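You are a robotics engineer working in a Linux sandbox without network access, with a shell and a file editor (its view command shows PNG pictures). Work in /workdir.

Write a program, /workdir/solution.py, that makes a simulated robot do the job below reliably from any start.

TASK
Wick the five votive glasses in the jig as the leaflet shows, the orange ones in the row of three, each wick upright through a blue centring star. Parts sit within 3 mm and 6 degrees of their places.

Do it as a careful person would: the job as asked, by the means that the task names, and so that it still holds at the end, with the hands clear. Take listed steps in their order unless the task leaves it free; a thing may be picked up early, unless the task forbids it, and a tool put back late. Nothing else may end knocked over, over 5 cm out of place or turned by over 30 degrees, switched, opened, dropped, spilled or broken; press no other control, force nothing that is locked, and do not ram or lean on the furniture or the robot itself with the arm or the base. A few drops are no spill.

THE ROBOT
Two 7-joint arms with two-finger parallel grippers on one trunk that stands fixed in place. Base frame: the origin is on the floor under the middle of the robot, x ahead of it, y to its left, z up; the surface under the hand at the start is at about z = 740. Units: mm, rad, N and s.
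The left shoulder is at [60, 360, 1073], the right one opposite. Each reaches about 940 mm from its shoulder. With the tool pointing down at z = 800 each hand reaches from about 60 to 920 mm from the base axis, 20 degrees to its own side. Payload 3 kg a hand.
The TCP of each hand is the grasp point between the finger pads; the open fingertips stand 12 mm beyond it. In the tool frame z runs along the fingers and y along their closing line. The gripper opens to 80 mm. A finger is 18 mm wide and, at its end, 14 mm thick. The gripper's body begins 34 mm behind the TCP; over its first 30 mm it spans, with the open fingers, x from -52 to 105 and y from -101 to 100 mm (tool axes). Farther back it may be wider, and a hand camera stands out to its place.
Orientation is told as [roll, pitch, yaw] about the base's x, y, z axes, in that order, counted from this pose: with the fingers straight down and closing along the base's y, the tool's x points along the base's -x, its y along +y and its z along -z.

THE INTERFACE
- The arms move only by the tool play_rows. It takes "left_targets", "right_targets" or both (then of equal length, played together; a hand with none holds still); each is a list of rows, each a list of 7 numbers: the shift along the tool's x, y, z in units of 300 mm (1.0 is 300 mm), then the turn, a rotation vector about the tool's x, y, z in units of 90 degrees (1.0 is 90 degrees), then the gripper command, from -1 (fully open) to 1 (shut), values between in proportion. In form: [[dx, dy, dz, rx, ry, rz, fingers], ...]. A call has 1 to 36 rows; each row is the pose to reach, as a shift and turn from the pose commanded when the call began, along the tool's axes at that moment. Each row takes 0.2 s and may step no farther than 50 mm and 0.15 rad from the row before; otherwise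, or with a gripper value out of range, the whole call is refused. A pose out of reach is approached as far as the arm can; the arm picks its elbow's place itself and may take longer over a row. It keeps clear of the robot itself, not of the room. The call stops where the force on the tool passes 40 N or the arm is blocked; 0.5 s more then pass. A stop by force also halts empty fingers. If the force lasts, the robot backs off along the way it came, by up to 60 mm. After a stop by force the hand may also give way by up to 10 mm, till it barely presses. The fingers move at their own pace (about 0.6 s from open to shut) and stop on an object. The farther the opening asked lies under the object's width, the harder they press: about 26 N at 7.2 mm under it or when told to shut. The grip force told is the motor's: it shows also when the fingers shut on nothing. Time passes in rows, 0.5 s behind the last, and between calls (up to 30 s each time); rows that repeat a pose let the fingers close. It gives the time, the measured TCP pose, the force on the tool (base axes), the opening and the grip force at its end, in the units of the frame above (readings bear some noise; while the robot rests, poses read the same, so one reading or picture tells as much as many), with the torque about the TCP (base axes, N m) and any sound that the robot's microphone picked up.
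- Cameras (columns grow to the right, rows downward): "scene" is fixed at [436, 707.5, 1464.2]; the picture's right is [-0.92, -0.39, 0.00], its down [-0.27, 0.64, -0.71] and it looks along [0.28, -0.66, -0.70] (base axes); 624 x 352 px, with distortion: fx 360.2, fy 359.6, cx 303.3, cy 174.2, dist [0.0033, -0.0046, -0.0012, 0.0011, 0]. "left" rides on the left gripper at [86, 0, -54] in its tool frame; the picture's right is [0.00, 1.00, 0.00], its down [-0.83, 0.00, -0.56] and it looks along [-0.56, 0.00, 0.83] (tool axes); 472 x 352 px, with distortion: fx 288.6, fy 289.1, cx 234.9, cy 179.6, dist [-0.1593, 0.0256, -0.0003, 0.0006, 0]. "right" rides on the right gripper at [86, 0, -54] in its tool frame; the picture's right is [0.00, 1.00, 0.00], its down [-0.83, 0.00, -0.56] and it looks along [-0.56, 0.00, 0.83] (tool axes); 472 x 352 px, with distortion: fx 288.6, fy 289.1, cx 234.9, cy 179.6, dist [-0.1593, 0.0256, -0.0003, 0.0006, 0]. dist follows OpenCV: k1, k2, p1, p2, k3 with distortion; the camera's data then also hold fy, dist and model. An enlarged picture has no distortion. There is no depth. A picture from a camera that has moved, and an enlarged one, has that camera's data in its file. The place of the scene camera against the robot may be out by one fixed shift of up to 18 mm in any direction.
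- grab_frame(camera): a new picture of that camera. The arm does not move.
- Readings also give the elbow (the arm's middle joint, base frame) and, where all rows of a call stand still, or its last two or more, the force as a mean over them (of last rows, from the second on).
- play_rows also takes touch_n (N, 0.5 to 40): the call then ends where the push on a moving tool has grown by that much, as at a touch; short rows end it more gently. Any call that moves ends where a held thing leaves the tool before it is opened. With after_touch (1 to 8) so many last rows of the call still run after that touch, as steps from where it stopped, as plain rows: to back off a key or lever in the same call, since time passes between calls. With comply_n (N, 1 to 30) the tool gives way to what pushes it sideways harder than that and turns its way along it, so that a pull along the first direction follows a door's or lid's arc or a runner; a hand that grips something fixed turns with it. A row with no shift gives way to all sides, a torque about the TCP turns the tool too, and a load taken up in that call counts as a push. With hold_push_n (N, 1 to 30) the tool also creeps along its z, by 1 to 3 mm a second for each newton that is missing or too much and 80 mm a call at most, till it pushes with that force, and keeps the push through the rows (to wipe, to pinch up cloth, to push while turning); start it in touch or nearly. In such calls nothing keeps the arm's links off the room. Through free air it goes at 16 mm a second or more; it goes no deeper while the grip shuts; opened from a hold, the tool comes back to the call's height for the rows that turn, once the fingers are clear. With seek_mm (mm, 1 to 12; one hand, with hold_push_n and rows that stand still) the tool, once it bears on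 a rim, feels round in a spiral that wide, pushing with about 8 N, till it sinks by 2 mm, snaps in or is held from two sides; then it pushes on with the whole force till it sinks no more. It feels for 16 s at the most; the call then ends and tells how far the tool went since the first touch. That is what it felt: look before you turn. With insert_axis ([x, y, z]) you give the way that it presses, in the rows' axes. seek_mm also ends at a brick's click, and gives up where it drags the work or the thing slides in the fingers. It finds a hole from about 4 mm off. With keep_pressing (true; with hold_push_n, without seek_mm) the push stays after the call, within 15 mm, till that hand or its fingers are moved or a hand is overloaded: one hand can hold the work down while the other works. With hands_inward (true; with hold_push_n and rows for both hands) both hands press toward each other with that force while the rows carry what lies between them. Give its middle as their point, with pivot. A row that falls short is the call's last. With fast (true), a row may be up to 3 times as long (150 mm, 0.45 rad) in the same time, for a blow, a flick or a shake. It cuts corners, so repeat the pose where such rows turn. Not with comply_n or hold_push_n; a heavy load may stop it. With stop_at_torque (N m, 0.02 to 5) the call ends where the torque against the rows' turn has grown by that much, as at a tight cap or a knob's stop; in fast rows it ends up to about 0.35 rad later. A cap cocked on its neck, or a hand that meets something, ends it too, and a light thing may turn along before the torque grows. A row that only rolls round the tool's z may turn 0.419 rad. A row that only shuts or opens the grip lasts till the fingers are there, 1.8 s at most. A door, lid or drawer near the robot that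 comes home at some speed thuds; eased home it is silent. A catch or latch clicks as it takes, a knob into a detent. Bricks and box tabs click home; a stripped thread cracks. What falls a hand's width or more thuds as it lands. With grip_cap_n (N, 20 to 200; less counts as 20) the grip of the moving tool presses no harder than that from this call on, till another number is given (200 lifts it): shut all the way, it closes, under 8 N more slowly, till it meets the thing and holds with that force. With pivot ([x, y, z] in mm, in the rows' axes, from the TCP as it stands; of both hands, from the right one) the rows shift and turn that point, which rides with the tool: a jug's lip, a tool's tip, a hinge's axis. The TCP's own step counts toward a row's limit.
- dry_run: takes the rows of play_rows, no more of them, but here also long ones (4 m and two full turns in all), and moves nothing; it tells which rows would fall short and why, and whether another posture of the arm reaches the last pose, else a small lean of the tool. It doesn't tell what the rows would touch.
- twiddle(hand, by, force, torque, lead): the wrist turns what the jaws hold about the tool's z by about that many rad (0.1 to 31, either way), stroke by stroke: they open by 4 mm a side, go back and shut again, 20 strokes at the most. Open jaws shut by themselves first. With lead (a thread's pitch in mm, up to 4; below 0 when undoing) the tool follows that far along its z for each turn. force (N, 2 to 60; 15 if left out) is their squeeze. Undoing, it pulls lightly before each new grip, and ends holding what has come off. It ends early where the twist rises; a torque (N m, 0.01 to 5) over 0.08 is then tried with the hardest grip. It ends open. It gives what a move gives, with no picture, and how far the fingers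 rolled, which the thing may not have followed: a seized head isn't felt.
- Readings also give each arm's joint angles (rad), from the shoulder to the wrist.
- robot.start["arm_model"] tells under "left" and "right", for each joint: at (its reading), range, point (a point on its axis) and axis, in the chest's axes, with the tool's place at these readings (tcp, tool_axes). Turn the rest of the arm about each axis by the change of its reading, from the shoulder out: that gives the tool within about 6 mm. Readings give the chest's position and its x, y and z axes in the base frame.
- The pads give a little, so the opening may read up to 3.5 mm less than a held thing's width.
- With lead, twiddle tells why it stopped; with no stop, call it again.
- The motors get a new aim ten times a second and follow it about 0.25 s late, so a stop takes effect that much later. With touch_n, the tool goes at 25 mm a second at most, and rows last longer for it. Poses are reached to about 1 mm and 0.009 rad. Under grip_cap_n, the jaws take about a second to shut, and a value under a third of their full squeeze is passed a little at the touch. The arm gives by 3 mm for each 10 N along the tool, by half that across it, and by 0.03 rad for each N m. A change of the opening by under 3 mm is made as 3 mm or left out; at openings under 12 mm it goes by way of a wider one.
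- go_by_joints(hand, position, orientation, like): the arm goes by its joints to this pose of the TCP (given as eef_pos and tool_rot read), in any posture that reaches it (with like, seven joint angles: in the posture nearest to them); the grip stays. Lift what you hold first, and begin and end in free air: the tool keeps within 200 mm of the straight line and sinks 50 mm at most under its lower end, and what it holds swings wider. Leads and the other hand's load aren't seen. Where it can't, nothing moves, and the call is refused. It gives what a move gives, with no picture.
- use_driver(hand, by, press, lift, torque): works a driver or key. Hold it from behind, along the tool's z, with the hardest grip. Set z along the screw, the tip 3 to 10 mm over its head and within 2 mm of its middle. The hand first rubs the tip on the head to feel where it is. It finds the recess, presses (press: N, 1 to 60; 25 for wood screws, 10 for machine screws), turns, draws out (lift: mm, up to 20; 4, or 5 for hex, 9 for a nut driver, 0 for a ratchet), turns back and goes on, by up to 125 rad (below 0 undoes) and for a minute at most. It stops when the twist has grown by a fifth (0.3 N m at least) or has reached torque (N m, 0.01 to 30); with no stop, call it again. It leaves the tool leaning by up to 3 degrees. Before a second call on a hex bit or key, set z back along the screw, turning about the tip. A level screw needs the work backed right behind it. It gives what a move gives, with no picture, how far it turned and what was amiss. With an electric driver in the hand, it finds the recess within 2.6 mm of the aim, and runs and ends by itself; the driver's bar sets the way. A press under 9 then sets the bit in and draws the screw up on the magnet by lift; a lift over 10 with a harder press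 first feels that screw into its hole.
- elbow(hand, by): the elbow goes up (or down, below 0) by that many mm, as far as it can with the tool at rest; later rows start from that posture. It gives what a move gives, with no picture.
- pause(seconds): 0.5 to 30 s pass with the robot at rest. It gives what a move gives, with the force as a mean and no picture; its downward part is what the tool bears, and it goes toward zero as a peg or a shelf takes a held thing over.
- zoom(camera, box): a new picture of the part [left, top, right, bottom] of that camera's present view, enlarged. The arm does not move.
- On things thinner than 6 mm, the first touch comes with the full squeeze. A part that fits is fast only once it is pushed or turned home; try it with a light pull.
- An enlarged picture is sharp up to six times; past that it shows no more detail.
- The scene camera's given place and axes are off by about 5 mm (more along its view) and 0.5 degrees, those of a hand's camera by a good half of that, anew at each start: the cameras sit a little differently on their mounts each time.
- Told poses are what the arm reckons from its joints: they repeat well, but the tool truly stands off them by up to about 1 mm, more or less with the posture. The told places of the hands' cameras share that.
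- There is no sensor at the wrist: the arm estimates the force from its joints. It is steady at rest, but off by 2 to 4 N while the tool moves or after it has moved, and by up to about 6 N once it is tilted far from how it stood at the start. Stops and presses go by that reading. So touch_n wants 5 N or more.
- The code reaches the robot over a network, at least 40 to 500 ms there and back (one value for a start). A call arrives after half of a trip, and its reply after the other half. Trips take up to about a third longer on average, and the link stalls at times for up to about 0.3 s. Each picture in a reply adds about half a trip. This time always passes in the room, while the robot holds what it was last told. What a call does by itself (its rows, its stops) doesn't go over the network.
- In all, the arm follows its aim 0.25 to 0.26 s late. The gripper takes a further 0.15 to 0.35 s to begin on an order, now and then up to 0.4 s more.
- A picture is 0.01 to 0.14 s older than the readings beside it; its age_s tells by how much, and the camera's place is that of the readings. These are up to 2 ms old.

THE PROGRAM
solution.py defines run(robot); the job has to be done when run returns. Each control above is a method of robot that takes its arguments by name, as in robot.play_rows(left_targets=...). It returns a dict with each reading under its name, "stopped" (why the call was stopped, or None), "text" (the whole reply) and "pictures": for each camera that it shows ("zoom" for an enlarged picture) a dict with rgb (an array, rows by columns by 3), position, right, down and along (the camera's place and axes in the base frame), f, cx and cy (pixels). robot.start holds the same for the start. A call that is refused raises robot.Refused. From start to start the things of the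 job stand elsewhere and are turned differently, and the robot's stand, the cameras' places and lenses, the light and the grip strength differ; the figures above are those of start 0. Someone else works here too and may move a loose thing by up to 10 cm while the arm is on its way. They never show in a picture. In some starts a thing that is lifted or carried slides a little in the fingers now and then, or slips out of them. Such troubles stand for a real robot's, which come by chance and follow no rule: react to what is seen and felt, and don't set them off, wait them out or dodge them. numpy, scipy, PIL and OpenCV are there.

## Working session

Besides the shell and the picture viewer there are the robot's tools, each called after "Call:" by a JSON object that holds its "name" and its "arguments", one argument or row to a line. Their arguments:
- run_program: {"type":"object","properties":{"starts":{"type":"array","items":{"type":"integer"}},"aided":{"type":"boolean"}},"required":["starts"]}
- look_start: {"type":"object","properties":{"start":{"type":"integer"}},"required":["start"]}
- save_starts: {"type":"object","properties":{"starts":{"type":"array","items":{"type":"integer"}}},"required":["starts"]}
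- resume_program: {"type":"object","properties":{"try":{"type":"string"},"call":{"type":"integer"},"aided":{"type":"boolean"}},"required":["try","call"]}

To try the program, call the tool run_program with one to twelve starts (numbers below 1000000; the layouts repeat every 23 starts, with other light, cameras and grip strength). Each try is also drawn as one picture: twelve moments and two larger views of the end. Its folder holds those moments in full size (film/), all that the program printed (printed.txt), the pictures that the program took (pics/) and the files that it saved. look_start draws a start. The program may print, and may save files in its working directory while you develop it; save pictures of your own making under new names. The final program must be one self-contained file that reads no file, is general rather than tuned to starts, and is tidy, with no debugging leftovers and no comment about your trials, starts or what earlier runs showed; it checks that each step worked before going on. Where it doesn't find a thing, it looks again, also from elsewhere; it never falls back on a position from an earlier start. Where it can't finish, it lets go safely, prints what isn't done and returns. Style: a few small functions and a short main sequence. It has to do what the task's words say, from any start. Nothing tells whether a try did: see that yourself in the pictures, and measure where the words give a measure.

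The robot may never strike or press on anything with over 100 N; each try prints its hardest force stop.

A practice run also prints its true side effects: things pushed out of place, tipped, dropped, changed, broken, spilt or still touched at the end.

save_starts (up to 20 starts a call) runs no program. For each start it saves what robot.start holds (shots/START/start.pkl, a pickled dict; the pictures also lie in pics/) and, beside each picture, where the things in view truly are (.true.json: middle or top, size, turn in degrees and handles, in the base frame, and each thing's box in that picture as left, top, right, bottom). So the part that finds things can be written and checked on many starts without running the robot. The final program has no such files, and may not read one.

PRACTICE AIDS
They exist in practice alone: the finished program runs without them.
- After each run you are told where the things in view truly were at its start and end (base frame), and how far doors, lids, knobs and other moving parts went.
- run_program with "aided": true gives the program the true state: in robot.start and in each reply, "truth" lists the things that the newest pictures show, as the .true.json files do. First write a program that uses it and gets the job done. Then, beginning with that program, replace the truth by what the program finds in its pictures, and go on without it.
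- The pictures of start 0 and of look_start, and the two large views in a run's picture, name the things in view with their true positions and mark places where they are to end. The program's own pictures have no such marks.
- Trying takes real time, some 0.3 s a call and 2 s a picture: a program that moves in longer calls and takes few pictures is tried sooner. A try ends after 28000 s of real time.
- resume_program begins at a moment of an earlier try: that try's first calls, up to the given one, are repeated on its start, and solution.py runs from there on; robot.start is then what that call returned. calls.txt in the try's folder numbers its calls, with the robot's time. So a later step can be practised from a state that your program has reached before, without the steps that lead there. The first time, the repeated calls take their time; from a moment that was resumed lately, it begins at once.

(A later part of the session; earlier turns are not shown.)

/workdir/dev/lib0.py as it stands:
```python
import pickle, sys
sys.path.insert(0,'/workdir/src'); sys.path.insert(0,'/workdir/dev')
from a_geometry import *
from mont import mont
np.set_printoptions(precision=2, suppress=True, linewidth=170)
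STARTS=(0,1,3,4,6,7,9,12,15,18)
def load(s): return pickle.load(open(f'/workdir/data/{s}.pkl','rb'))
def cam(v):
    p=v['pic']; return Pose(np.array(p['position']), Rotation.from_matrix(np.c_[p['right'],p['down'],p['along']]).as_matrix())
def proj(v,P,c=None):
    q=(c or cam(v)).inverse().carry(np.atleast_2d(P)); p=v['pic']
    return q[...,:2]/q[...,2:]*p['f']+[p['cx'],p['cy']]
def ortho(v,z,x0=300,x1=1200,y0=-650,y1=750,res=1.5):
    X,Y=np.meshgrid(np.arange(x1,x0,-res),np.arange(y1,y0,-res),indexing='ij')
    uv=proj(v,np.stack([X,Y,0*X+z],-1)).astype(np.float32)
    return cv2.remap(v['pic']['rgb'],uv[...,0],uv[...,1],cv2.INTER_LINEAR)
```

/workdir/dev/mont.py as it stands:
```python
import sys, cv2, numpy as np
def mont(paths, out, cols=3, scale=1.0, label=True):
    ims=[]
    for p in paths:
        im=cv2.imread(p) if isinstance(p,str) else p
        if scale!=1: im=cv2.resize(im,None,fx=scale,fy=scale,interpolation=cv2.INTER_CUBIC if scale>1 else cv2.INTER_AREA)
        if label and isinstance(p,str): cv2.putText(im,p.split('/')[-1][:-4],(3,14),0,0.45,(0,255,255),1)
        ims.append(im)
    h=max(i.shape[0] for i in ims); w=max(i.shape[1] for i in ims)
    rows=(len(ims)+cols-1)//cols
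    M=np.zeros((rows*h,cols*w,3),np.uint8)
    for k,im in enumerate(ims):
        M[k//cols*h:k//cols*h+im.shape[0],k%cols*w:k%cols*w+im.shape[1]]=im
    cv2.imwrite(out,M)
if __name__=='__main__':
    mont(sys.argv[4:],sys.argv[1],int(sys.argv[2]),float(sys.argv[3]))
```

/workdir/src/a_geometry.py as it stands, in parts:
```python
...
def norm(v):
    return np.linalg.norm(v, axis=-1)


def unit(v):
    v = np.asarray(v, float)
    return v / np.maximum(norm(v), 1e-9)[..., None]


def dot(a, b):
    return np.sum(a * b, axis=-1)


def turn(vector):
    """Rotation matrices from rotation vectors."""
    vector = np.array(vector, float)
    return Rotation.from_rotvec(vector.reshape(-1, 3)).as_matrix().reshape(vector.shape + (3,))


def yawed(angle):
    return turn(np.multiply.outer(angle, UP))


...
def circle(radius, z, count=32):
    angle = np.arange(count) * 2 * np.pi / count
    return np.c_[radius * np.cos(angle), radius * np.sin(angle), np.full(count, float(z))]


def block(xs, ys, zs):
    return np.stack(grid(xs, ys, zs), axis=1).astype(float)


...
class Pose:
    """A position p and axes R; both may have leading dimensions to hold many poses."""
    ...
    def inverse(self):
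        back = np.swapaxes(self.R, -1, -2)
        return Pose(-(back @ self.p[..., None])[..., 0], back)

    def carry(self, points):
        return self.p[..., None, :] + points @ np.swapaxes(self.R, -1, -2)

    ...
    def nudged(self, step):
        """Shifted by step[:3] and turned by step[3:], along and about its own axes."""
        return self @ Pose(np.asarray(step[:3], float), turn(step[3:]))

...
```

View /workdir/pics/m.png

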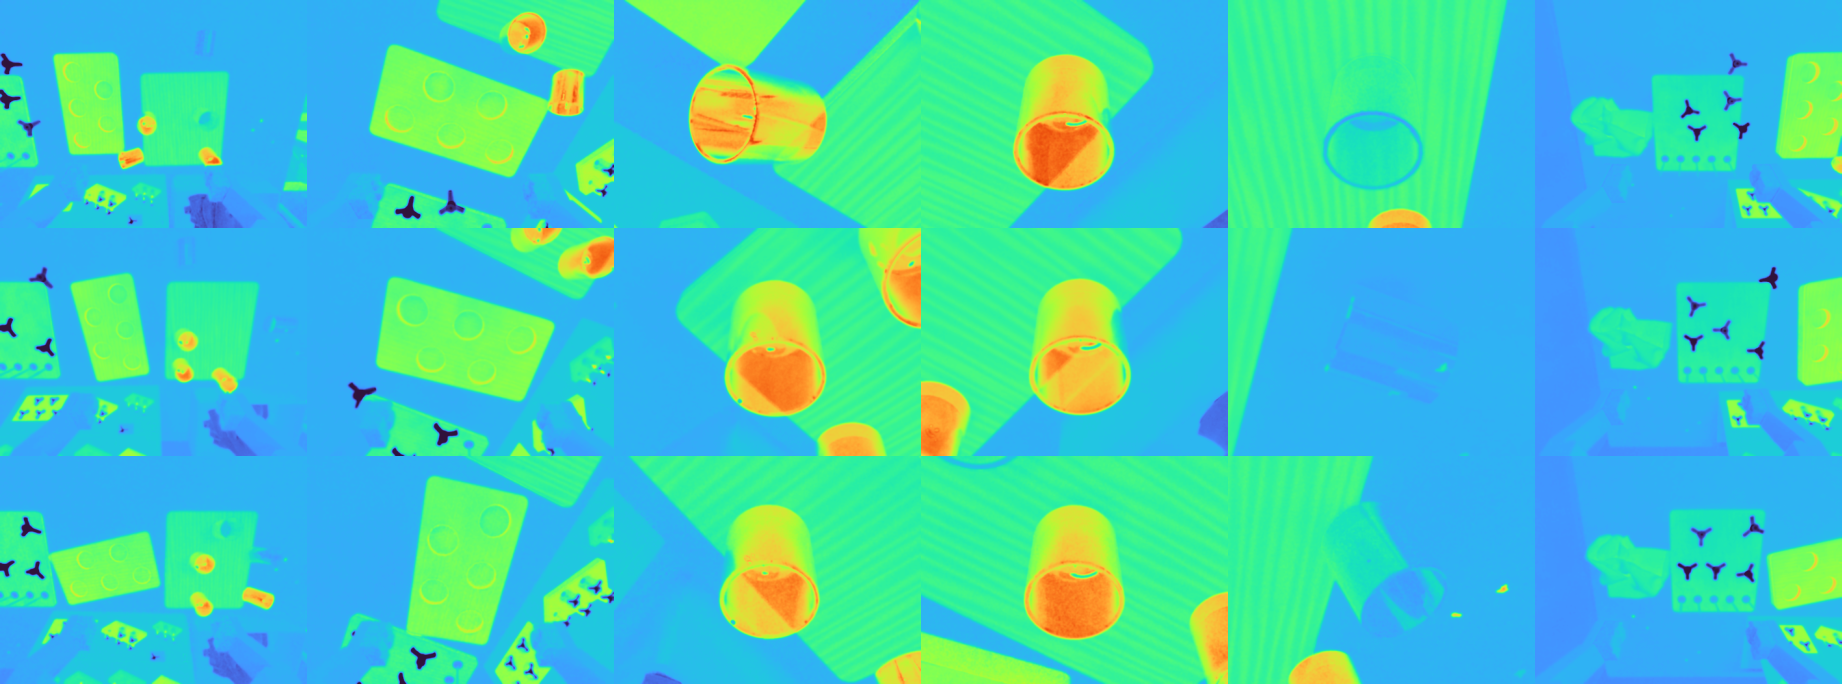

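```bash
cd /workdir; cat > dev/shape0.py <<'EOF'
from lib0 import *
def gains(V):
    c=[]
    for v in V:
        uv=proj(v,block(np.arange(370,440,10),np.arange(-400,600,10),[740])).round().astype(int)
        uv=uv[(uv[:,0]>0)&(uv[:,0]<471)&(uv[:,1]>0)&(uv[:,1]<240)]
        c.append(cv2.blur(v['pic']['rgb'].astype(float),(5,5))[uv[:,1],uv[:,0]])
    c=np.concatenate(c); return np.median(c[:,[1]]/c,0)
def prep(D):
    for side in ('left','right'):
        V=[v for v in D['views'] if v['side']==side]; g=gains([v for v in V if v['tag']=='survey'])
        for v in V:
            im=np.log(cv2.GaussianBlur(v['pic']['rgb']*g,(0,0),.7)+3); r=im[...,0]-im[...,1]; b=im[...,2]-im[...,1]
            v['ch']=dict(warm=r-b,green=np.minimum(-1.5*r-.6*b,-2*b),blue=np.minimum(b-r,-3*r),lum=im.mean(2))
def samp(im,uv): return ndimage.map_coordinates(im,[uv[...,1],uv[...,0]],order=1,cval=np.nan)
def outline(v,c,pose,parts):
    mask=np.zeros(v['pic']['rgb'].shape[:2],np.uint8); out=[]; off=0
    for P in parts:
        uv=proj(v,pose.carry(P),c); h=cv2.convexHull(uv.astype(np.float32),returnPoints=False)[:,0]
        cv2.fillConvexPoly(mask,(uv[h]*16).round().astype(np.int32),1,shift=4)
        nx=np.roll(h,-1); e=uv[nx]-uv[h]; L=np.r_[0,np.cumsum(norm(e))]; s=np.arange(0,L[-1],4); k=np.searchsorted(L,s,'right')-1
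        t=(s-L[k])/norm(e)[k]; out.append(np.c_[h[k]+off,nx[k]+off,t,unit(e[k])@[[0,-1],[1,0]]]); off+=len(P)
    o=np.concatenate(out); i,j,t,n=o[:,0].astype(int),o[:,1].astype(int),o[:,2:3],o[:,3:]
    A=np.concatenate(parts); uv=proj(v,pose.carry(A[i]*(1-t)+A[j]*t),c)
    ok=samp(mask.astype(float),uv+2.5*n)<.1
    return i[ok],j[ok],t[ok],n[ok],uv[ok]
def edges(im,uv,n,reach,thr,both=False):
    s=np.arange(-reach-1,reach+1.01,.5); prof=samp(im,uv[:,None]+s[:,None]*n[:,None])
    drop=np.nan_to_num(-ndimage.gaussian_filter1d(prof,2,axis=1,order=1,mode='nearest')*2)
    if both: drop=abs(drop)
    k=np.argmax((drop*np.exp(-.5*(s/reach)**2))[:,1:-1],1)+1; r=np.arange(len(k))
    for _ in range(3): k=np.clip(k+np.argmax([drop[r,k-1],drop[r,k],drop[r,k+1]],0)-1,1,len(s)-2)
    a,b,c=drop[r,k-1],drop[r,k],drop[r,k+1]
    return s[k]+.25*np.clip((a-c)/np.minimum(a-2*b+c,-1e-9),-2,2), b>thr
def jigshape(L=140,W=80,r=14,H=30):
    c=circle(r,0,32); c[:,:2]+=np.sign(c[:,:2]+1e-9)*[L-r,W-r]
    return [np.r_[c,c+[0,0,H]]]
def solve(V,pose,shape,sp,ch,free,mount,reaches,calib=False,spfree=(),camf=cam,thr=.025):
    sp=np.array(sp,float); spfree=list(spfree); free=list(free)
    for reach in reaches:
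        M=[]
        for v in V:
            c=camf(v).nudged(mount); i,j,t,n,uv=outline(v,c,pose,shape(*sp)); sc=v['pic']['f']/c.inverse().carry(pose.p[None])[0,2]
            d,ok=edges(v['ch'][ch],uv,n,max(2,round(reach*sc)),thr); M.append((v,i[ok],j[ok],t[ok],n[ok],(uv+d[:,None]*n)[ok],sc,len(ok)))
        def un(x):
            st=np.zeros(6); st[free]=x[:len(free)]; s2=sp.copy(); s2[spfree]+=x[len(free):len(free)+len(spfree)]
            m=mount+(x[-6:]*[1,1,1,.01,.01,.01] if calib else 0)
            return Pose(pose.p+st[:3],turn(st[3:]*.02)@pose.R),s2,m
        def res(x):
            p,s2,m=un(x); A=np.concatenate(shape(*s2))
            return np.concatenate([dot(proj(v,p.carry(A[i]*(1-t)+A[j]*t),camf(v).nudged(m))-q,n)/sc for v,i,j,t,n,q,sc,_ in M]+[x*.02])
        r=optimize.least_squares(res,np.zeros(len(free)+len(spfree)+6*calib),loss='cauchy',f_scale=reach/4,diff_step=None)
        pose,sp,mount=un(r.x)
    return pose,sp,mount,np.median(abs(r.fun)),(abs(r.fun)<.7).sum()/sum(m[-1] for m in M)
EOF
python3 - <<'EOF'
import sys; sys.path.insert(0,'dev')
from shape0 import *
ims=[]; MM={}
for s in STARTS:
    D=load(s); prep(D); t=[t for t in D['truth'] if t['name']=='wicking jig'][0]
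    for side in ('left','right'):
        V=[v for v in D['views'] if v['side']==side and v['tag']=='jig']
        p0=Pose(np.array(t['centre'])-[0,0,15],yawed(np.radians(t['yaw'])))
        p,sp,m,e,q=solve(V,p0,jigshape,[140,80,14,30],'warm',(0,1,2,5),np.zeros(6),(8,5,3,2,1.5),True,(0,1,2,3))
        nom=(Pose(V[0]['p'],V[0]['R']).inverse()@cam(V[0]))
        p2,sp2,m2,e2,q2=solve(V,p0,jigshape,[140,80,14,30],'warm',(0,1,2,5),np.zeros(6),(8,5,3,2,1.5),True,(0,1,2,3),camf=lambda v:Pose(v['p'],v['R'])@nom)
        print(s,side[0],'dp',p.p-p0.p,sp,'mount',m[:3],np.degrees(m[3:]),f'{e:.2f} {q:.2f} | tool {e2:.2f} {q2:.2f}')
        MM[s,side]=(m,p)
        if side=='left' and s in (3,9):
            v=[v for v in D['views'] if v['tag']=='jig'][0]
            X,Y=np.meshgrid(np.arange(-150,150,.35),np.arange(90,-90,-.35)); uv=proj(v,p.carry(np.stack([X,Y,0*X+30],-1)),cam(v).nudged(m)).astype(np.float32)
            ims.append(cv2.remap(v['pic']['rgb'],uv[...,0],uv[...,1],cv2.INTER_CUBIC)[...,::-1].copy())
            ims.append(cv2.resize([v for v in D['views'] if v['tag']=='pocket'][0]['pic']['rgb'][...,::-1],None,fx=1.46,fy=1.46))
pickle.dump(MM,open('data/mounts0.pk','wb'))
mont(ims,'pics/m.png',2)
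EOF
```

```text
0 l dp [-0.64  0.16  5.68] [125.46  71.76  11.92  22.38] mount [ 5.46 -1.5  32.66] [ 0.17 -0.05  0.01] 0.14 0.92 | tool 0.13 0.94
0 r dp [-0.03 -0.39  2.13] [139.51  79.86  13.46  24.62] mount [-0.61  0.6   4.15] [ 0.4  -0.08  0.03] 0.23 0.85 | tool 0.14 0.85
1 l dp [ 0.09 -0.36  4.16] [153.02  87.62  14.92  28.55] mount [ -2.84   1.72 -40.65] [ 0.01 -0.2  -0.05] 0.13 1.01 | tool 0.20 0.93
1 r dp [ 0.36 -0.79  3.85] [139.98  80.18  13.75  24.66] mount [-0.67  1.81 -0.46] [-0.18  0.15  0.39] 0.15 0.92 | tool 0.15 0.92
3 l dp [0.84 0.98 6.52] [125.64  71.77  12.21  22.94] mount [-0.41 -0.47 34.84] [ 0.1   0.16 -0.18] 0.14 0.91 | tool 0.15 0.96
3 r dp [ 1.32 -0.22  1.96] [190.15 108.65  18.37  31.65] mount [  -2.67    0.83 -120.51] [-0.28  0.31  0.57] 0.22 0.89 | tool 0.16 0.96
4 l dp [-0.49  0.28  6.26] [98.35 55.71  9.09 20.16] mount [ 2.77 -2.75 96.35] [-0.48 -0.75  1.5 ] 0.17 0.94 | tool 0.14 0.99
4 r dp [-0.2   0.68 -2.06] [177.47 100.81  16.39  36.5 ] mount [ -7.08   2.77 -81.67] [-0.25  0.72 -1.73] 0.29 0.80 | tool 0.27 0.81
6 l dp [0.26 0.31 2.69] [182.53 104.42  17.8   28.07] mount [ -5.93  -2.62 -96.41] [-0.1   0.34 -1.15] 0.19 0.94 | tool 0.24 0.88
6 r dp [ 0.66 -0.28  3.54] [139.6   79.66  13.31  26.7 ] mount [ 1.55 -0.2  -4.49] [ 0.09  0.01 -0.05] 0.13 0.82 | tool 0.15 0.82
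7 l dp [-0.02 -0.04 -2.83] [194.32 110.89  18.64  35.4 ] mount [   9.42    5.   -118.58] [-0.08 -0.39 -0.2 ] 0.30 0.77 | tool 0.23 0.84
7 r dp [-0.1   1.16  3.83] [137.52  78.07  12.52  24.45] mount [-1.03  0.24  7.74] [0.07 0.11 0.25] 0.19 0.91 | tool 0.22 0.88
9 l dp [ 0.01 -0.03  7.9 ] [79.17 45.    7.33 14.86] mount [  0.58  -0.52 144.88] [-0.25 -0.39  0.36] 0.16 0.97 | tool 0.24 0.91
9 r dp [ 0.26 -0.3   3.44] [124.88  71.22  12.29  23.05] mount [-0.08  0.98 42.99] [-0.11  0.07 -0.15] 0.17 0.92 | tool 0.19 0.89
12 l dp [-0.52 -0.07  5.7 ] [108.12  61.38  10.17  20.67] mount [ 3.32  0.18 81.74] [-0.38  0.13  0.62] 0.16 0.94 | tool 0.19 0.85
12 r dp [-0.27 -0.25  3.96] [125.47  71.6   11.94  22.8 ] mount [-3.74  1.2  37.45] [-0.4  -0.09 -0.17] 0.17 0.87 | tool 0.18 0.86
15 l dp [-0.73 -0.91  9.46] [81.09 45.99  7.8  15.06] mount [  1.61   1.74 139.81] [-0.63 -0.43  0.88] 0.14 0.93 | tool 0.15 0.94
15 r dp [ 0.28 -0.32  7.78] [80.73 45.82  7.36 16.74] mount [ -3.57  -0.67 138.7 ] [-0.04  1.21 -2.26] 0.18 0.98 | tool 0.30 0.85
18 l dp [0.14 0.3  2.98] [148.06  84.33  14.23  27.19] mount [  0.83  -0.57 -21.4 ] [-0.21 -0.13 -0.12] 0.26 0.82 | tool 0.29 0.79
18 r dp [-0.42  0.34  2.51] [139.93  79.61  13.8   26.41] mount [ 0.42 -0.73  4.56] [0.1  0.4  0.16] 0.22 0.75 | tool 0.25 0.76
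```

View /workdir/pics/m.png

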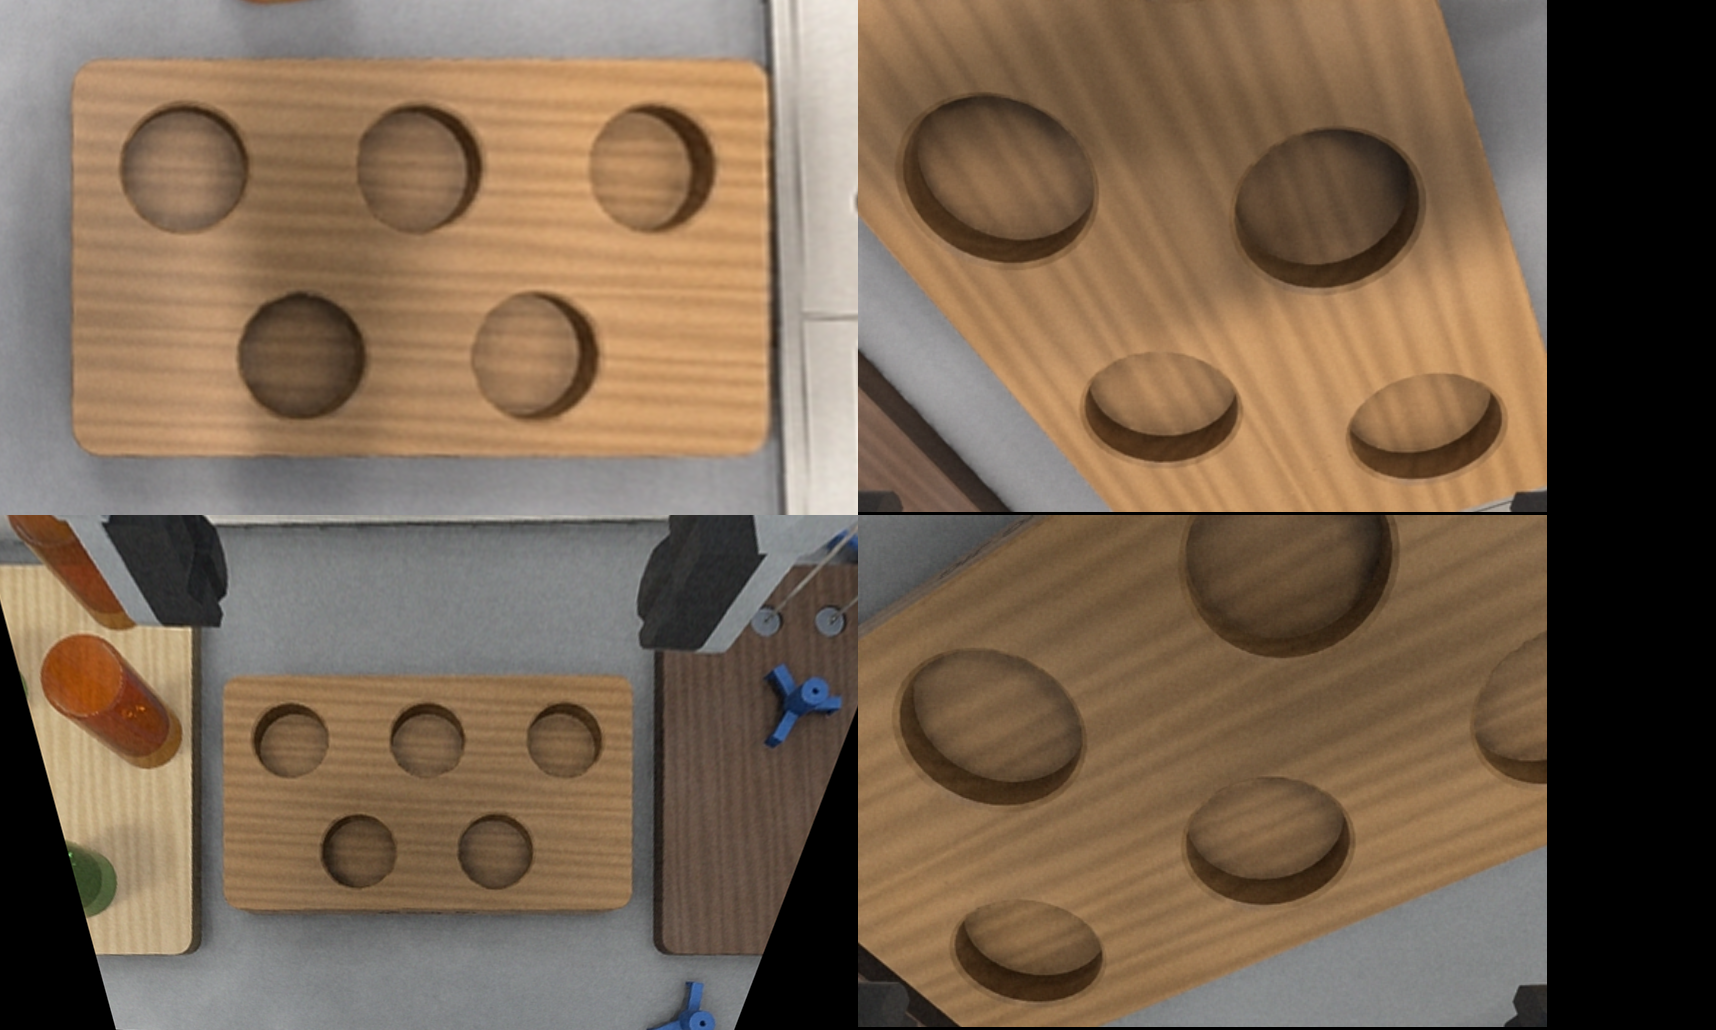

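```bash
cd /workdir; ls -la; ls dev src data runs | head -100; cat src/a_geometry.py
```

```text
total 48
drwxr-xr-x  9 agent agent 4096 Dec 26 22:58 .
drwxr-xr-x 22 root  root  4096 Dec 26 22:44 ..
drwxr-xr-x  2 agent agent 4096 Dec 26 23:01 data
drwxr-xr-x  2 agent agent 4096 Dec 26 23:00 dev
drwxr-xr-x  2 agent agent 4096 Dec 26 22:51 pics
drwxr-xr-x 19 agent agent 4096 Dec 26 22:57 runs
drwxr-xr-x 22 agent agent 4096 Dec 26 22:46 shots
-rw-r--r--  1 agent agent 9279 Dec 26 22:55 solution.py
drwxr-xr-x  2 agent agent 4096 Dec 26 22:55 src
drwxr-xr-x  3 agent agent 4096 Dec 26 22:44 start0
data:
0.pkl
1.pkl
12.pkl
15.pkl
18.pkl
3.pkl
4.pkl
6.pkl
7.pkl
9.pkl
mounts0.pk

dev:
base0.py
collect.py
lib0.py
meas.py
mont.py
shape0.py

runs:
002_start0
003_start0
004_start0
005_start0
005_start13
005_start3
005_start6
006_start0
006_start4
007_start1
007_start12
007_start15
007_start18
007_start3
007_start6
007_start7
007_start9

src:
a_geometry.py
import itertools
from dataclasses import dataclass, replace

import cv2
import numpy as np
from scipy import ndimage, optimize
from scipy.spatial.transform import Rotation

UP = np.array([0.0, 0.0, 1.0])
POINTING_DOWN = np.diag([-1.0, 1.0, -1.0])
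TABLE, BOARD = 740.0, 754.0


class Trouble(Exception):
    """A step did not go as planned."""


# ---------------------------------------------------------------- geometry

def norm(v):
    return np.linalg.norm(v, axis=-1)


def unit(v):
    v = np.asarray(v, float)
    return v / np.maximum(norm(v), 1e-9)[..., None]


def dot(a, b):
    return np.sum(a * b, axis=-1)


def turn(vector):
    """Rotation matrices from rotation vectors."""
    vector = np.array(vector, float)
    return Rotation.from_rotvec(vector.reshape(-1, 3)).as_matrix().reshape(vector.shape + (3,))


def yawed(angle):
    return turn(np.multiply.outer(angle, UP))


def swing(a, b):
    """The shortest rotation vector that takes direction a to direction b."""
    axis = np.cross(a, b) + [1e-8, 0, 0]
    return unit(axis) * np.arctan2(norm(axis), dot(a, b))[..., None]


def wrap(angle, period=2 * np.pi):
    return (angle + period / 2) % period - period / 2


def grid(*axes):
    """All combinations of the values, as one flat array per axis."""
    return [a.ravel() for a in np.meshgrid(*axes, indexing="ij")]


def circle(radius, z, count=32):
    angle = np.arange(count) * 2 * np.pi / count
    return np.c_[radius * np.cos(angle), radius * np.sin(angle), np.full(count, float(z))]


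def block(xs, ys, zs):
    return np.stack(grid(xs, ys, zs), axis=1).astype(float)


@dataclass
class Pose:
    """A position p and axes R; both may have leading dimensions to hold many poses."""
    p: np.ndarray
    R: np.ndarray

    def __matmul__(self, other):
        return Pose(self.p + (self.R @ other.p[..., None])[..., 0], self.R @ other.R)

    def __getitem__(self, index):
        return Pose(self.p[index], self.R[index])

    def inverse(self):
        back = np.swapaxes(self.R, -1, -2)
        return Pose(-(back @ self.p[..., None])[..., 0], back)

    def carry(self, points):
        return self.p[..., None, :] + points @ np.swapaxes(self.R, -1, -2)

    def shifted(self, shift):
        return Pose(self.p + shift, self.R)

    def nudged(self, step):
        """Shifted by step[:3] and turned by step[3:], along and about its own axes."""
        return self @ Pose(np.asarray(step[:3], float), turn(step[3:]))

    @property
    def axis(self):
        return self.R[..., 2]

    @property
    def tilt(self):
        return np.degrees(np.arccos(np.clip(self.axis[..., 2], -1, 1)))


def hand_axes(yaw, pitch=0.0):
    """Tool axes pointing down; a positive pitch points the fingers away from the camera's side."""
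    return yawed(yaw) @ turn(np.multiply.outer(pitch, [0.0, -1.0, 0.0])) @ POINTING_DOWN


def blend(start, goal, shares, long_way=False):
    """Tool poses along a straight line; lean and yaw change separately."""
    leans = [swing(-UP, pose.axis) for pose in (start, goal)]
    levelled = [turn(-lean) @ pose.R @ POINTING_DOWN for lean, pose in zip(leans, (start, goal))]
    first, last = (np.arctan2(R[1, 0], R[0, 0]) for R in levelled)
    change = wrap(last - first)
    change -= long_way * np.copysign(2 * np.pi, change)
    share = np.asarray(shares)[:, None]
    lean = turn(leans[0] + share * (leans[1] - leans[0]))
    return Pose(start.p + share * (goal.p - start.p), lean @ hand_axes(first + share[:, 0] * change))
```

```bash
cd /workdir; cat dev/collect.py; cat dev/lib0.py; cat dev/shape0.py; cat dev/mont.py
```

```text
import pickle
LENS = Pose(np.array([86.0, 0, -54]), np.array([[0, -.8267, -.5627], [1, 0, 0], [0, -.5627, .8267]]))
class Arm:
    def __init__(s, robot, side):
        s.robot, s.side, s.fingers = robot, side, -1.0
        s.lens = robot.start['pictures'][side]
        m = robot.start['arm_model'][side]
        s.shoulder = np.add(robot.start['chest position'], m['point'][0])
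        s.sense = np.sign(np.dot(m['axis'][6], m['tool_axes'][2]))
        s.range = m['range'][6]
        s.note(robot.start)
    def note(s, r):
        s.r = r
        s.pose = Pose(np.array(r[s.side + '_eef_pos'], float), Rotation.from_euler('xyz', r[s.side + '_tool_rot']).as_matrix() @ POINTING_DOWN)
        return r
    def posture(s, pose):
        z = pose.axis
        flange = pose.p - 207 * z - s.shoulder
        out = unit(flange - dot(flange, z)[..., None] * z)
        for _ in range(8):
            wrist = flange - 88 * out
            span = norm(wrist); level = unit(wrist * [1, 1, 0])
            dip = np.arccos(np.clip((span ** 2 + 392.7 ** 2 - 326.6 ** 2) / (2 * span * 392.7), -1, 1))
            slope = np.arcsin(wrist[..., 2] / span) - dip - 0.212
            fore = np.cos(slope)[..., None] * level + np.sin(slope)[..., None] * UP
            out = unit(fore - dot(fore, z)[..., None] * z)
        bend = np.arccos(dot(fore, z))
        twist = np.arccos(np.clip(dot(np.cross(out, z), np.cross(UP, level)), -1, 1))
        roll = s.sense * np.arctan2(dot(pose.R[..., 1], out), -dot(pose.R[..., 0], out))
        mid = np.mean(s.range)
        return span, twist, bend, mid + wrap(roll - mid)
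    def ok(s, pose):
        span, twist, bend, roll = s.posture(pose)
        return (span < 705) & (span > 230) & (twist < 2.4) & (bend > .15) & (roll > s.range[0] + .25) & (roll < s.range[1] - .25)
    def go(s, goal):
        sh = np.linspace(0, 1, 25)
        lw = not s.ok(blend(s.pose, goal, sh)).all() and s.ok(blend(s.pose, goal, sh, True)).all()
        path = blend(s.pose, goal, sh, lw)
        ang = Rotation.from_matrix(np.swapaxes(path.R[:-1], 1, 2) @ path.R[1:]).magnitude().max() * 24
        n = int(max(norm(goal.p - s.pose.p) / 42, ang / .125)) + 3
        w = np.minimum(1, np.minimum(np.arange(n) + 1, n - np.arange(n)) / 2.5)
        path = blend(s.pose, goal, np.cumsum(w) / w.sum(), lw)
        for k in range(0, n, 20):
            rel = s.pose.inverse() @ path[k:k + 20]
            rows = np.c_[rel.p / 300, Rotation.from_matrix(rel.R).as_rotvec() / (np.pi / 2), np.full(len(rel.p), s.fingers)]
            r = s.note(s.robot.play_rows(**{s.side + '_targets': rows.tolist()}))
        LOG.write(f"{s.side} {goal.p.round()} err {(s.pose.p - goal.p).round(1)} {r['stopped']} q {r[s.side + '_joint angles']} model {np.round(s.posture(goal), 2)}\n")
    def shot(s, tag, point=None, radius=None):
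        h, w = s.lens['rgb'].shape[:2]
        box = [0, 0, w, h]
        if point is not None:
            c = (s.pose @ LENS).inverse().carry(np.array([point], float))[0]
            xy = c[:2] / c[2]; r2 = xy @ xy
            uv = xy * (1 + s.lens['dist'][0] * r2 + s.lens['dist'][1] * r2 * r2) * s.lens['f'] + [s.lens['cx'], s.lens['cy']]
            half = np.clip(radius * s.lens['f'] / c[2], h / 12, h / 2) * np.array([w / h, 1])
            uv = np.clip(uv, half, [w, h] - half)
            box = [int(round(v)) for v in (*(uv - half), *(uv + half))]
        r = s.robot.zoom(camera=s.side, box=box)
        for t in r.get('truth', []): TRUTH[(t['name'], tuple(t['centre']))] = t
        DATA.append(dict(tag=tag, side=s.side, pic=r['pictures']['zoom'], p=s.pose.p, R=s.pose.R, box=box, point=point, truth=r.get('truth')))
    def view(s, tag, point, dist, radius, yaw, pitches=(0, .15, .3, .45)):
        az = np.arctan2(*(np.array(point) - s.shoulder)[1::-1])
        for pitch in pitches:
            for k in (1, .7, .4):
                R = hand_axes(az + yaw * k, pitch)
                for off in (0, .3):
                    pose = Pose(point - R @ (LENS.p + (LENS.axis - off * LENS.R[:, 1] * -1) * dist), R)
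                    if s.ok(pose) and pose.p[2] > 860:
                        s.go(pose); s.shot(tag, point, radius); return
DATA, TRUTH = [], {}
def run(robot):
    global LOG
    LOG = open('log.txt', 'w')
    L, R = Arm(robot, 'left'), Arm(robot, 'right')
    P = lambda x, y, z, yaw=0., pitch=0.: Pose(np.array([x, y, z], float), hand_axes(yaw, pitch))
    things = lambda n: [np.array(t['centre']) for t in TRUTH.values() if t['name'] == n]
    R.go(P(430, -360, 1080))
    for pose in (P(560, 500, 1120, 0, -.35), P(690, 480, 1100, 0, -.35), P(690, 250, 1100, 0, -.35), P(560, 250, 1120, 0, -.35), P(620, 50, 1120, 0, -.35)):
        L.go(pose); L.shot('survey')
    jig = things('wicking jig')[0]
    for yaw, pitch in ((.5, -.2), (-.8, -.3), (-2.2, -.2), (0, .2)):
        L.view('jig', jig, 330, 175, yaw, (pitch,) + (0, .15, .3))
    L.view('pocket', jig + [0, 0, 15], 220, 70, 0)
    L.go(Pose(L.pose.p + [0, 0, 60], L.pose.R))
    for c in things('votive glass'):
        for yaw in (.9, 0, -1.0): L.view('glass', c, 240, 60, yaw)
    L.go(P(430, 400, 1080))
    for pose in (P(620, -30, 1100, 0, -.35), P(560, -250, 1100, 0, -.35), P(690, -250, 1080, 0, -.35), P(680, -120, 980, 0, 0), P(680, -300, 980, 0, 0)):
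        R.go(pose); R.shot('survey')
    for yaw, pitch in ((-.5, -.2), (.8, -.3), (1.8, -.2), (0, .2)):
        R.view('jig', jig, 330, 175, yaw, (pitch,) + (0, .15, .3))
    for c in things('wick centring star'):
        for yaw in (-.8, .6): R.view('star', c, 220, 45, yaw)
    w = things('votive wick')
    for c in (w[0], w[3]):
        for yaw in (-.7, .6): R.view('wick', c, 220, 60, yaw, (.2, .3, .45))
    pickle.dump(dict(views=DATA, truth=list(TRUTH.values())), open('data.pkl', 'wb'))
    LOG.close()
import pickle, sys
sys.path.insert(0,'/workdir/src'); sys.path.insert(0,'/workdir/dev')
from a_geometry import *
from mont import mont
np.set_printoptions(precision=2, suppress=True, linewidth=170)
STARTS=(0,1,3,4,6,7,9,12,15,18)
def load(s): return pickle.load(open(f'/workdir/data/{s}.pkl','rb'))
def cam(v):
    p=v['pic']; return Pose(np.array(p['position']), Rotation.from_matrix(np.c_[p['right'],p['down'],p['along']]).as_matrix())
def proj(v,P,c=None):
    q=(c or cam(v)).inverse().carry(np.atleast_2d(P)); p=v['pic']
    return q[...,:2]/q[...,2:]*p['f']+[p['cx'],p['cy']]
def ortho(v,z,x0=300,x1=1200,y0=-650,y1=750,res=1.5):
    X,Y=np.meshgrid(np.arange(x1,x0,-res),np.arange(y1,y0,-res),indexing='ij')
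    uv=proj(v,np.stack([X,Y,0*X+z],-1)).astype(np.float32)
    return cv2.remap(v['pic']['rgb'],uv[...,0],uv[...,1],cv2.INTER_LINEAR)
from lib0 import *
def gains(V):
    c=[]
    for v in V:
        uv=proj(v,block(np.arange(370,440,10),np.arange(-400,600,10),[740])).round().astype(int)
        uv=uv[(uv[:,0]>0)&(uv[:,0]<471)&(uv[:,1]>0)&(uv[:,1]<240)]
        c.append(cv2.blur(v['pic']['rgb'].astype(float),(5,5))[uv[:,1],uv[:,0]])
    c=np.concatenate(c); return np.median(c[:,[1]]/c,0)
def prep(D):
    for side in ('left','right'):
        V=[v for v in D['views'] if v['side']==side]; g=gains([v for v in V if v['tag']=='survey'])
        for v in V:
            im=np.log(cv2.GaussianBlur(v['pic']['rgb']*g,(0,0),.7)+3); r=im[...,0]-im[...,1]; b=im[...,2]-im[...,1]
            v['ch']=dict(warm=r-b,green=np.minimum(-1.5*r-.6*b,-2*b),blue=np.minimum(b-r,-3*r),lum=im.mean(2))
def samp(im,uv): return ndimage.map_coordinates(im,[uv[...,1],uv[...,0]],order=1,cval=np.nan)
def outline(v,c,pose,parts):
    mask=np.zeros(v['pic']['rgb'].shape[:2],np.uint8); out=[]; off=0
    for P in parts:
        uv=proj(v,pose.carry(P),c); h=cv2.convexHull(uv.astype(np.float32),returnPoints=False)[:,0]
        cv2.fillConvexPoly(mask,(uv[h]*16).round().astype(np.int32),1,shift=4)
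        nx=np.roll(h,-1); e=uv[nx]-uv[h]; L=np.r_[0,np.cumsum(norm(e))]; s=np.arange(0,L[-1],4); k=np.searchsorted(L,s,'right')-1
        t=(s-L[k])/norm(e)[k]; out.append(np.c_[h[k]+off,nx[k]+off,t,unit(e[k])@[[0,-1],[1,0]]]); off+=len(P)
    o=np.concatenate(out); i,j,t,n=o[:,0].astype(int),o[:,1].astype(int),o[:,2:3],o[:,3:]
    A=np.concatenate(parts); uv=proj(v,pose.carry(A[i]*(1-t)+A[j]*t),c)
    ok=samp(mask.astype(float),uv+2.5*n)<.1
    return i[ok],j[ok],t[ok],n[ok],uv[ok]
def edges(im,uv,n,reach,thr,both=False):
    s=np.arange(-reach-1,reach+1.01,.5); prof=samp(im,uv[:,None]+s[:,None]*n[:,None])
    drop=np.nan_to_num(-ndimage.gaussian_filter1d(prof,2,axis=1,order=1,mode='nearest')*2)
    if both: drop=abs(drop)
    k=np.argmax((drop*np.exp(-.5*(s/reach)**2))[:,1:-1],1)+1; r=np.arange(len(k))
    for _ in range(3): k=np.clip(k+np.argmax([drop[r,k-1],drop[r,k],drop[r,k+1]],0)-1,1,len(s)-2)
    a,b,c=drop[r,k-1],drop[r,k],drop[r,k+1]
    return s[k]+.25*np.clip((a-c)/np.minimum(a-2*b+c,-1e-9),-2,2), b>thr
def jigshape(L=140,W=80,r=14,H=30):
    c=circle(r,0,32); c[:,:2]+=np.sign(c[:,:2]+1e-9)*[L-r,W-r]
    return [np.r_[c,c+[0,0,H]]]
def solve(V,pose,shape,sp,ch,free,mount,reaches,calib=False,spfree=(),camf=cam,thr=.025):
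    sp=np.array(sp,float); spfree=list(spfree); free=list(free)
    for reach in reaches:
        M=[]
        for v in V:
            c=camf(v).nudged(mount); i,j,t,n,uv=outline(v,c,pose,shape(*sp)); sc=v['pic']['f']/c.inverse().carry(pose.p[None])[0,2]
            d,ok=edges(v['ch'][ch],uv,n,max(2,round(reach*sc)),thr); M.append((v,i[ok],j[ok],t[ok],n[ok],(uv+d[:,None]*n)[ok],sc,len(ok)))
        def un(x):
            st=np.zeros(6); st[free]=x[:len(free)]; s2=sp.copy(); s2[spfree]+=x[len(free):len(free)+len(spfree)]
            m=mount+(x[-6:]*[1,1,1,.01,.01,.01] if calib else 0)
            return Pose(pose.p+st[:3],turn(st[3:]*.02)@pose.R),s2,m
        def res(x):
            p,s2,m=un(x); A=np.concatenate(shape(*s2))
            return np.concatenate([dot(proj(v,p.carry(A[i]*(1-t)+A[j]*t),camf(v).nudged(m))-q,n)/sc for v,i,j,t,n,q,sc,_ in M]+[x*.02])
        r=optimize.least_squares(res,np.zeros(len(free)+len(spfree)+6*calib),loss='cauchy',f_scale=reach/4,diff_step=None)
        pose,sp,mount=un(r.x)
    return pose,sp,mount,np.median(abs(r.fun)),(abs(r.fun)<.7).sum()/sum(m[-1] for m in M)
import sys, cv2, numpy as np
def mont(paths, out, cols=3, scale=1.0, label=True):
    ims=[]
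    for p in paths:
        im=cv2.imread(p) if isinstance(p,str) else p
        if scale!=1: im=cv2.resize(im,None,fx=scale,fy=scale,interpolation=cv2.INTER_CUBIC if scale>1 else cv2.INTER_AREA)
        if label and isinstance(p,str): cv2.putText(im,p.split('/')[-1][:-4],(3,14),0,0.45,(0,255,255),1)
        ims.append(im)
    h=max(i.shape[0] for i in ims); w=max(i.shape[1] for i in ims)
    rows=(len(ims)+cols-1)//cols
    M=np.zeros((rows*h,cols*w,3),np.uint8)
    for k,im in enumerate(ims):
        M[k//cols*h:k//cols*h+im.shape[0],k%cols*w:k%cols*w+im.shape[1]]=im
    cv2.imwrite(out,M)
if __name__=='__main__':
    mont(sys.argv[4:],sys.argv[1],int(sys.argv[2]),float(sys.argv[3]))
```

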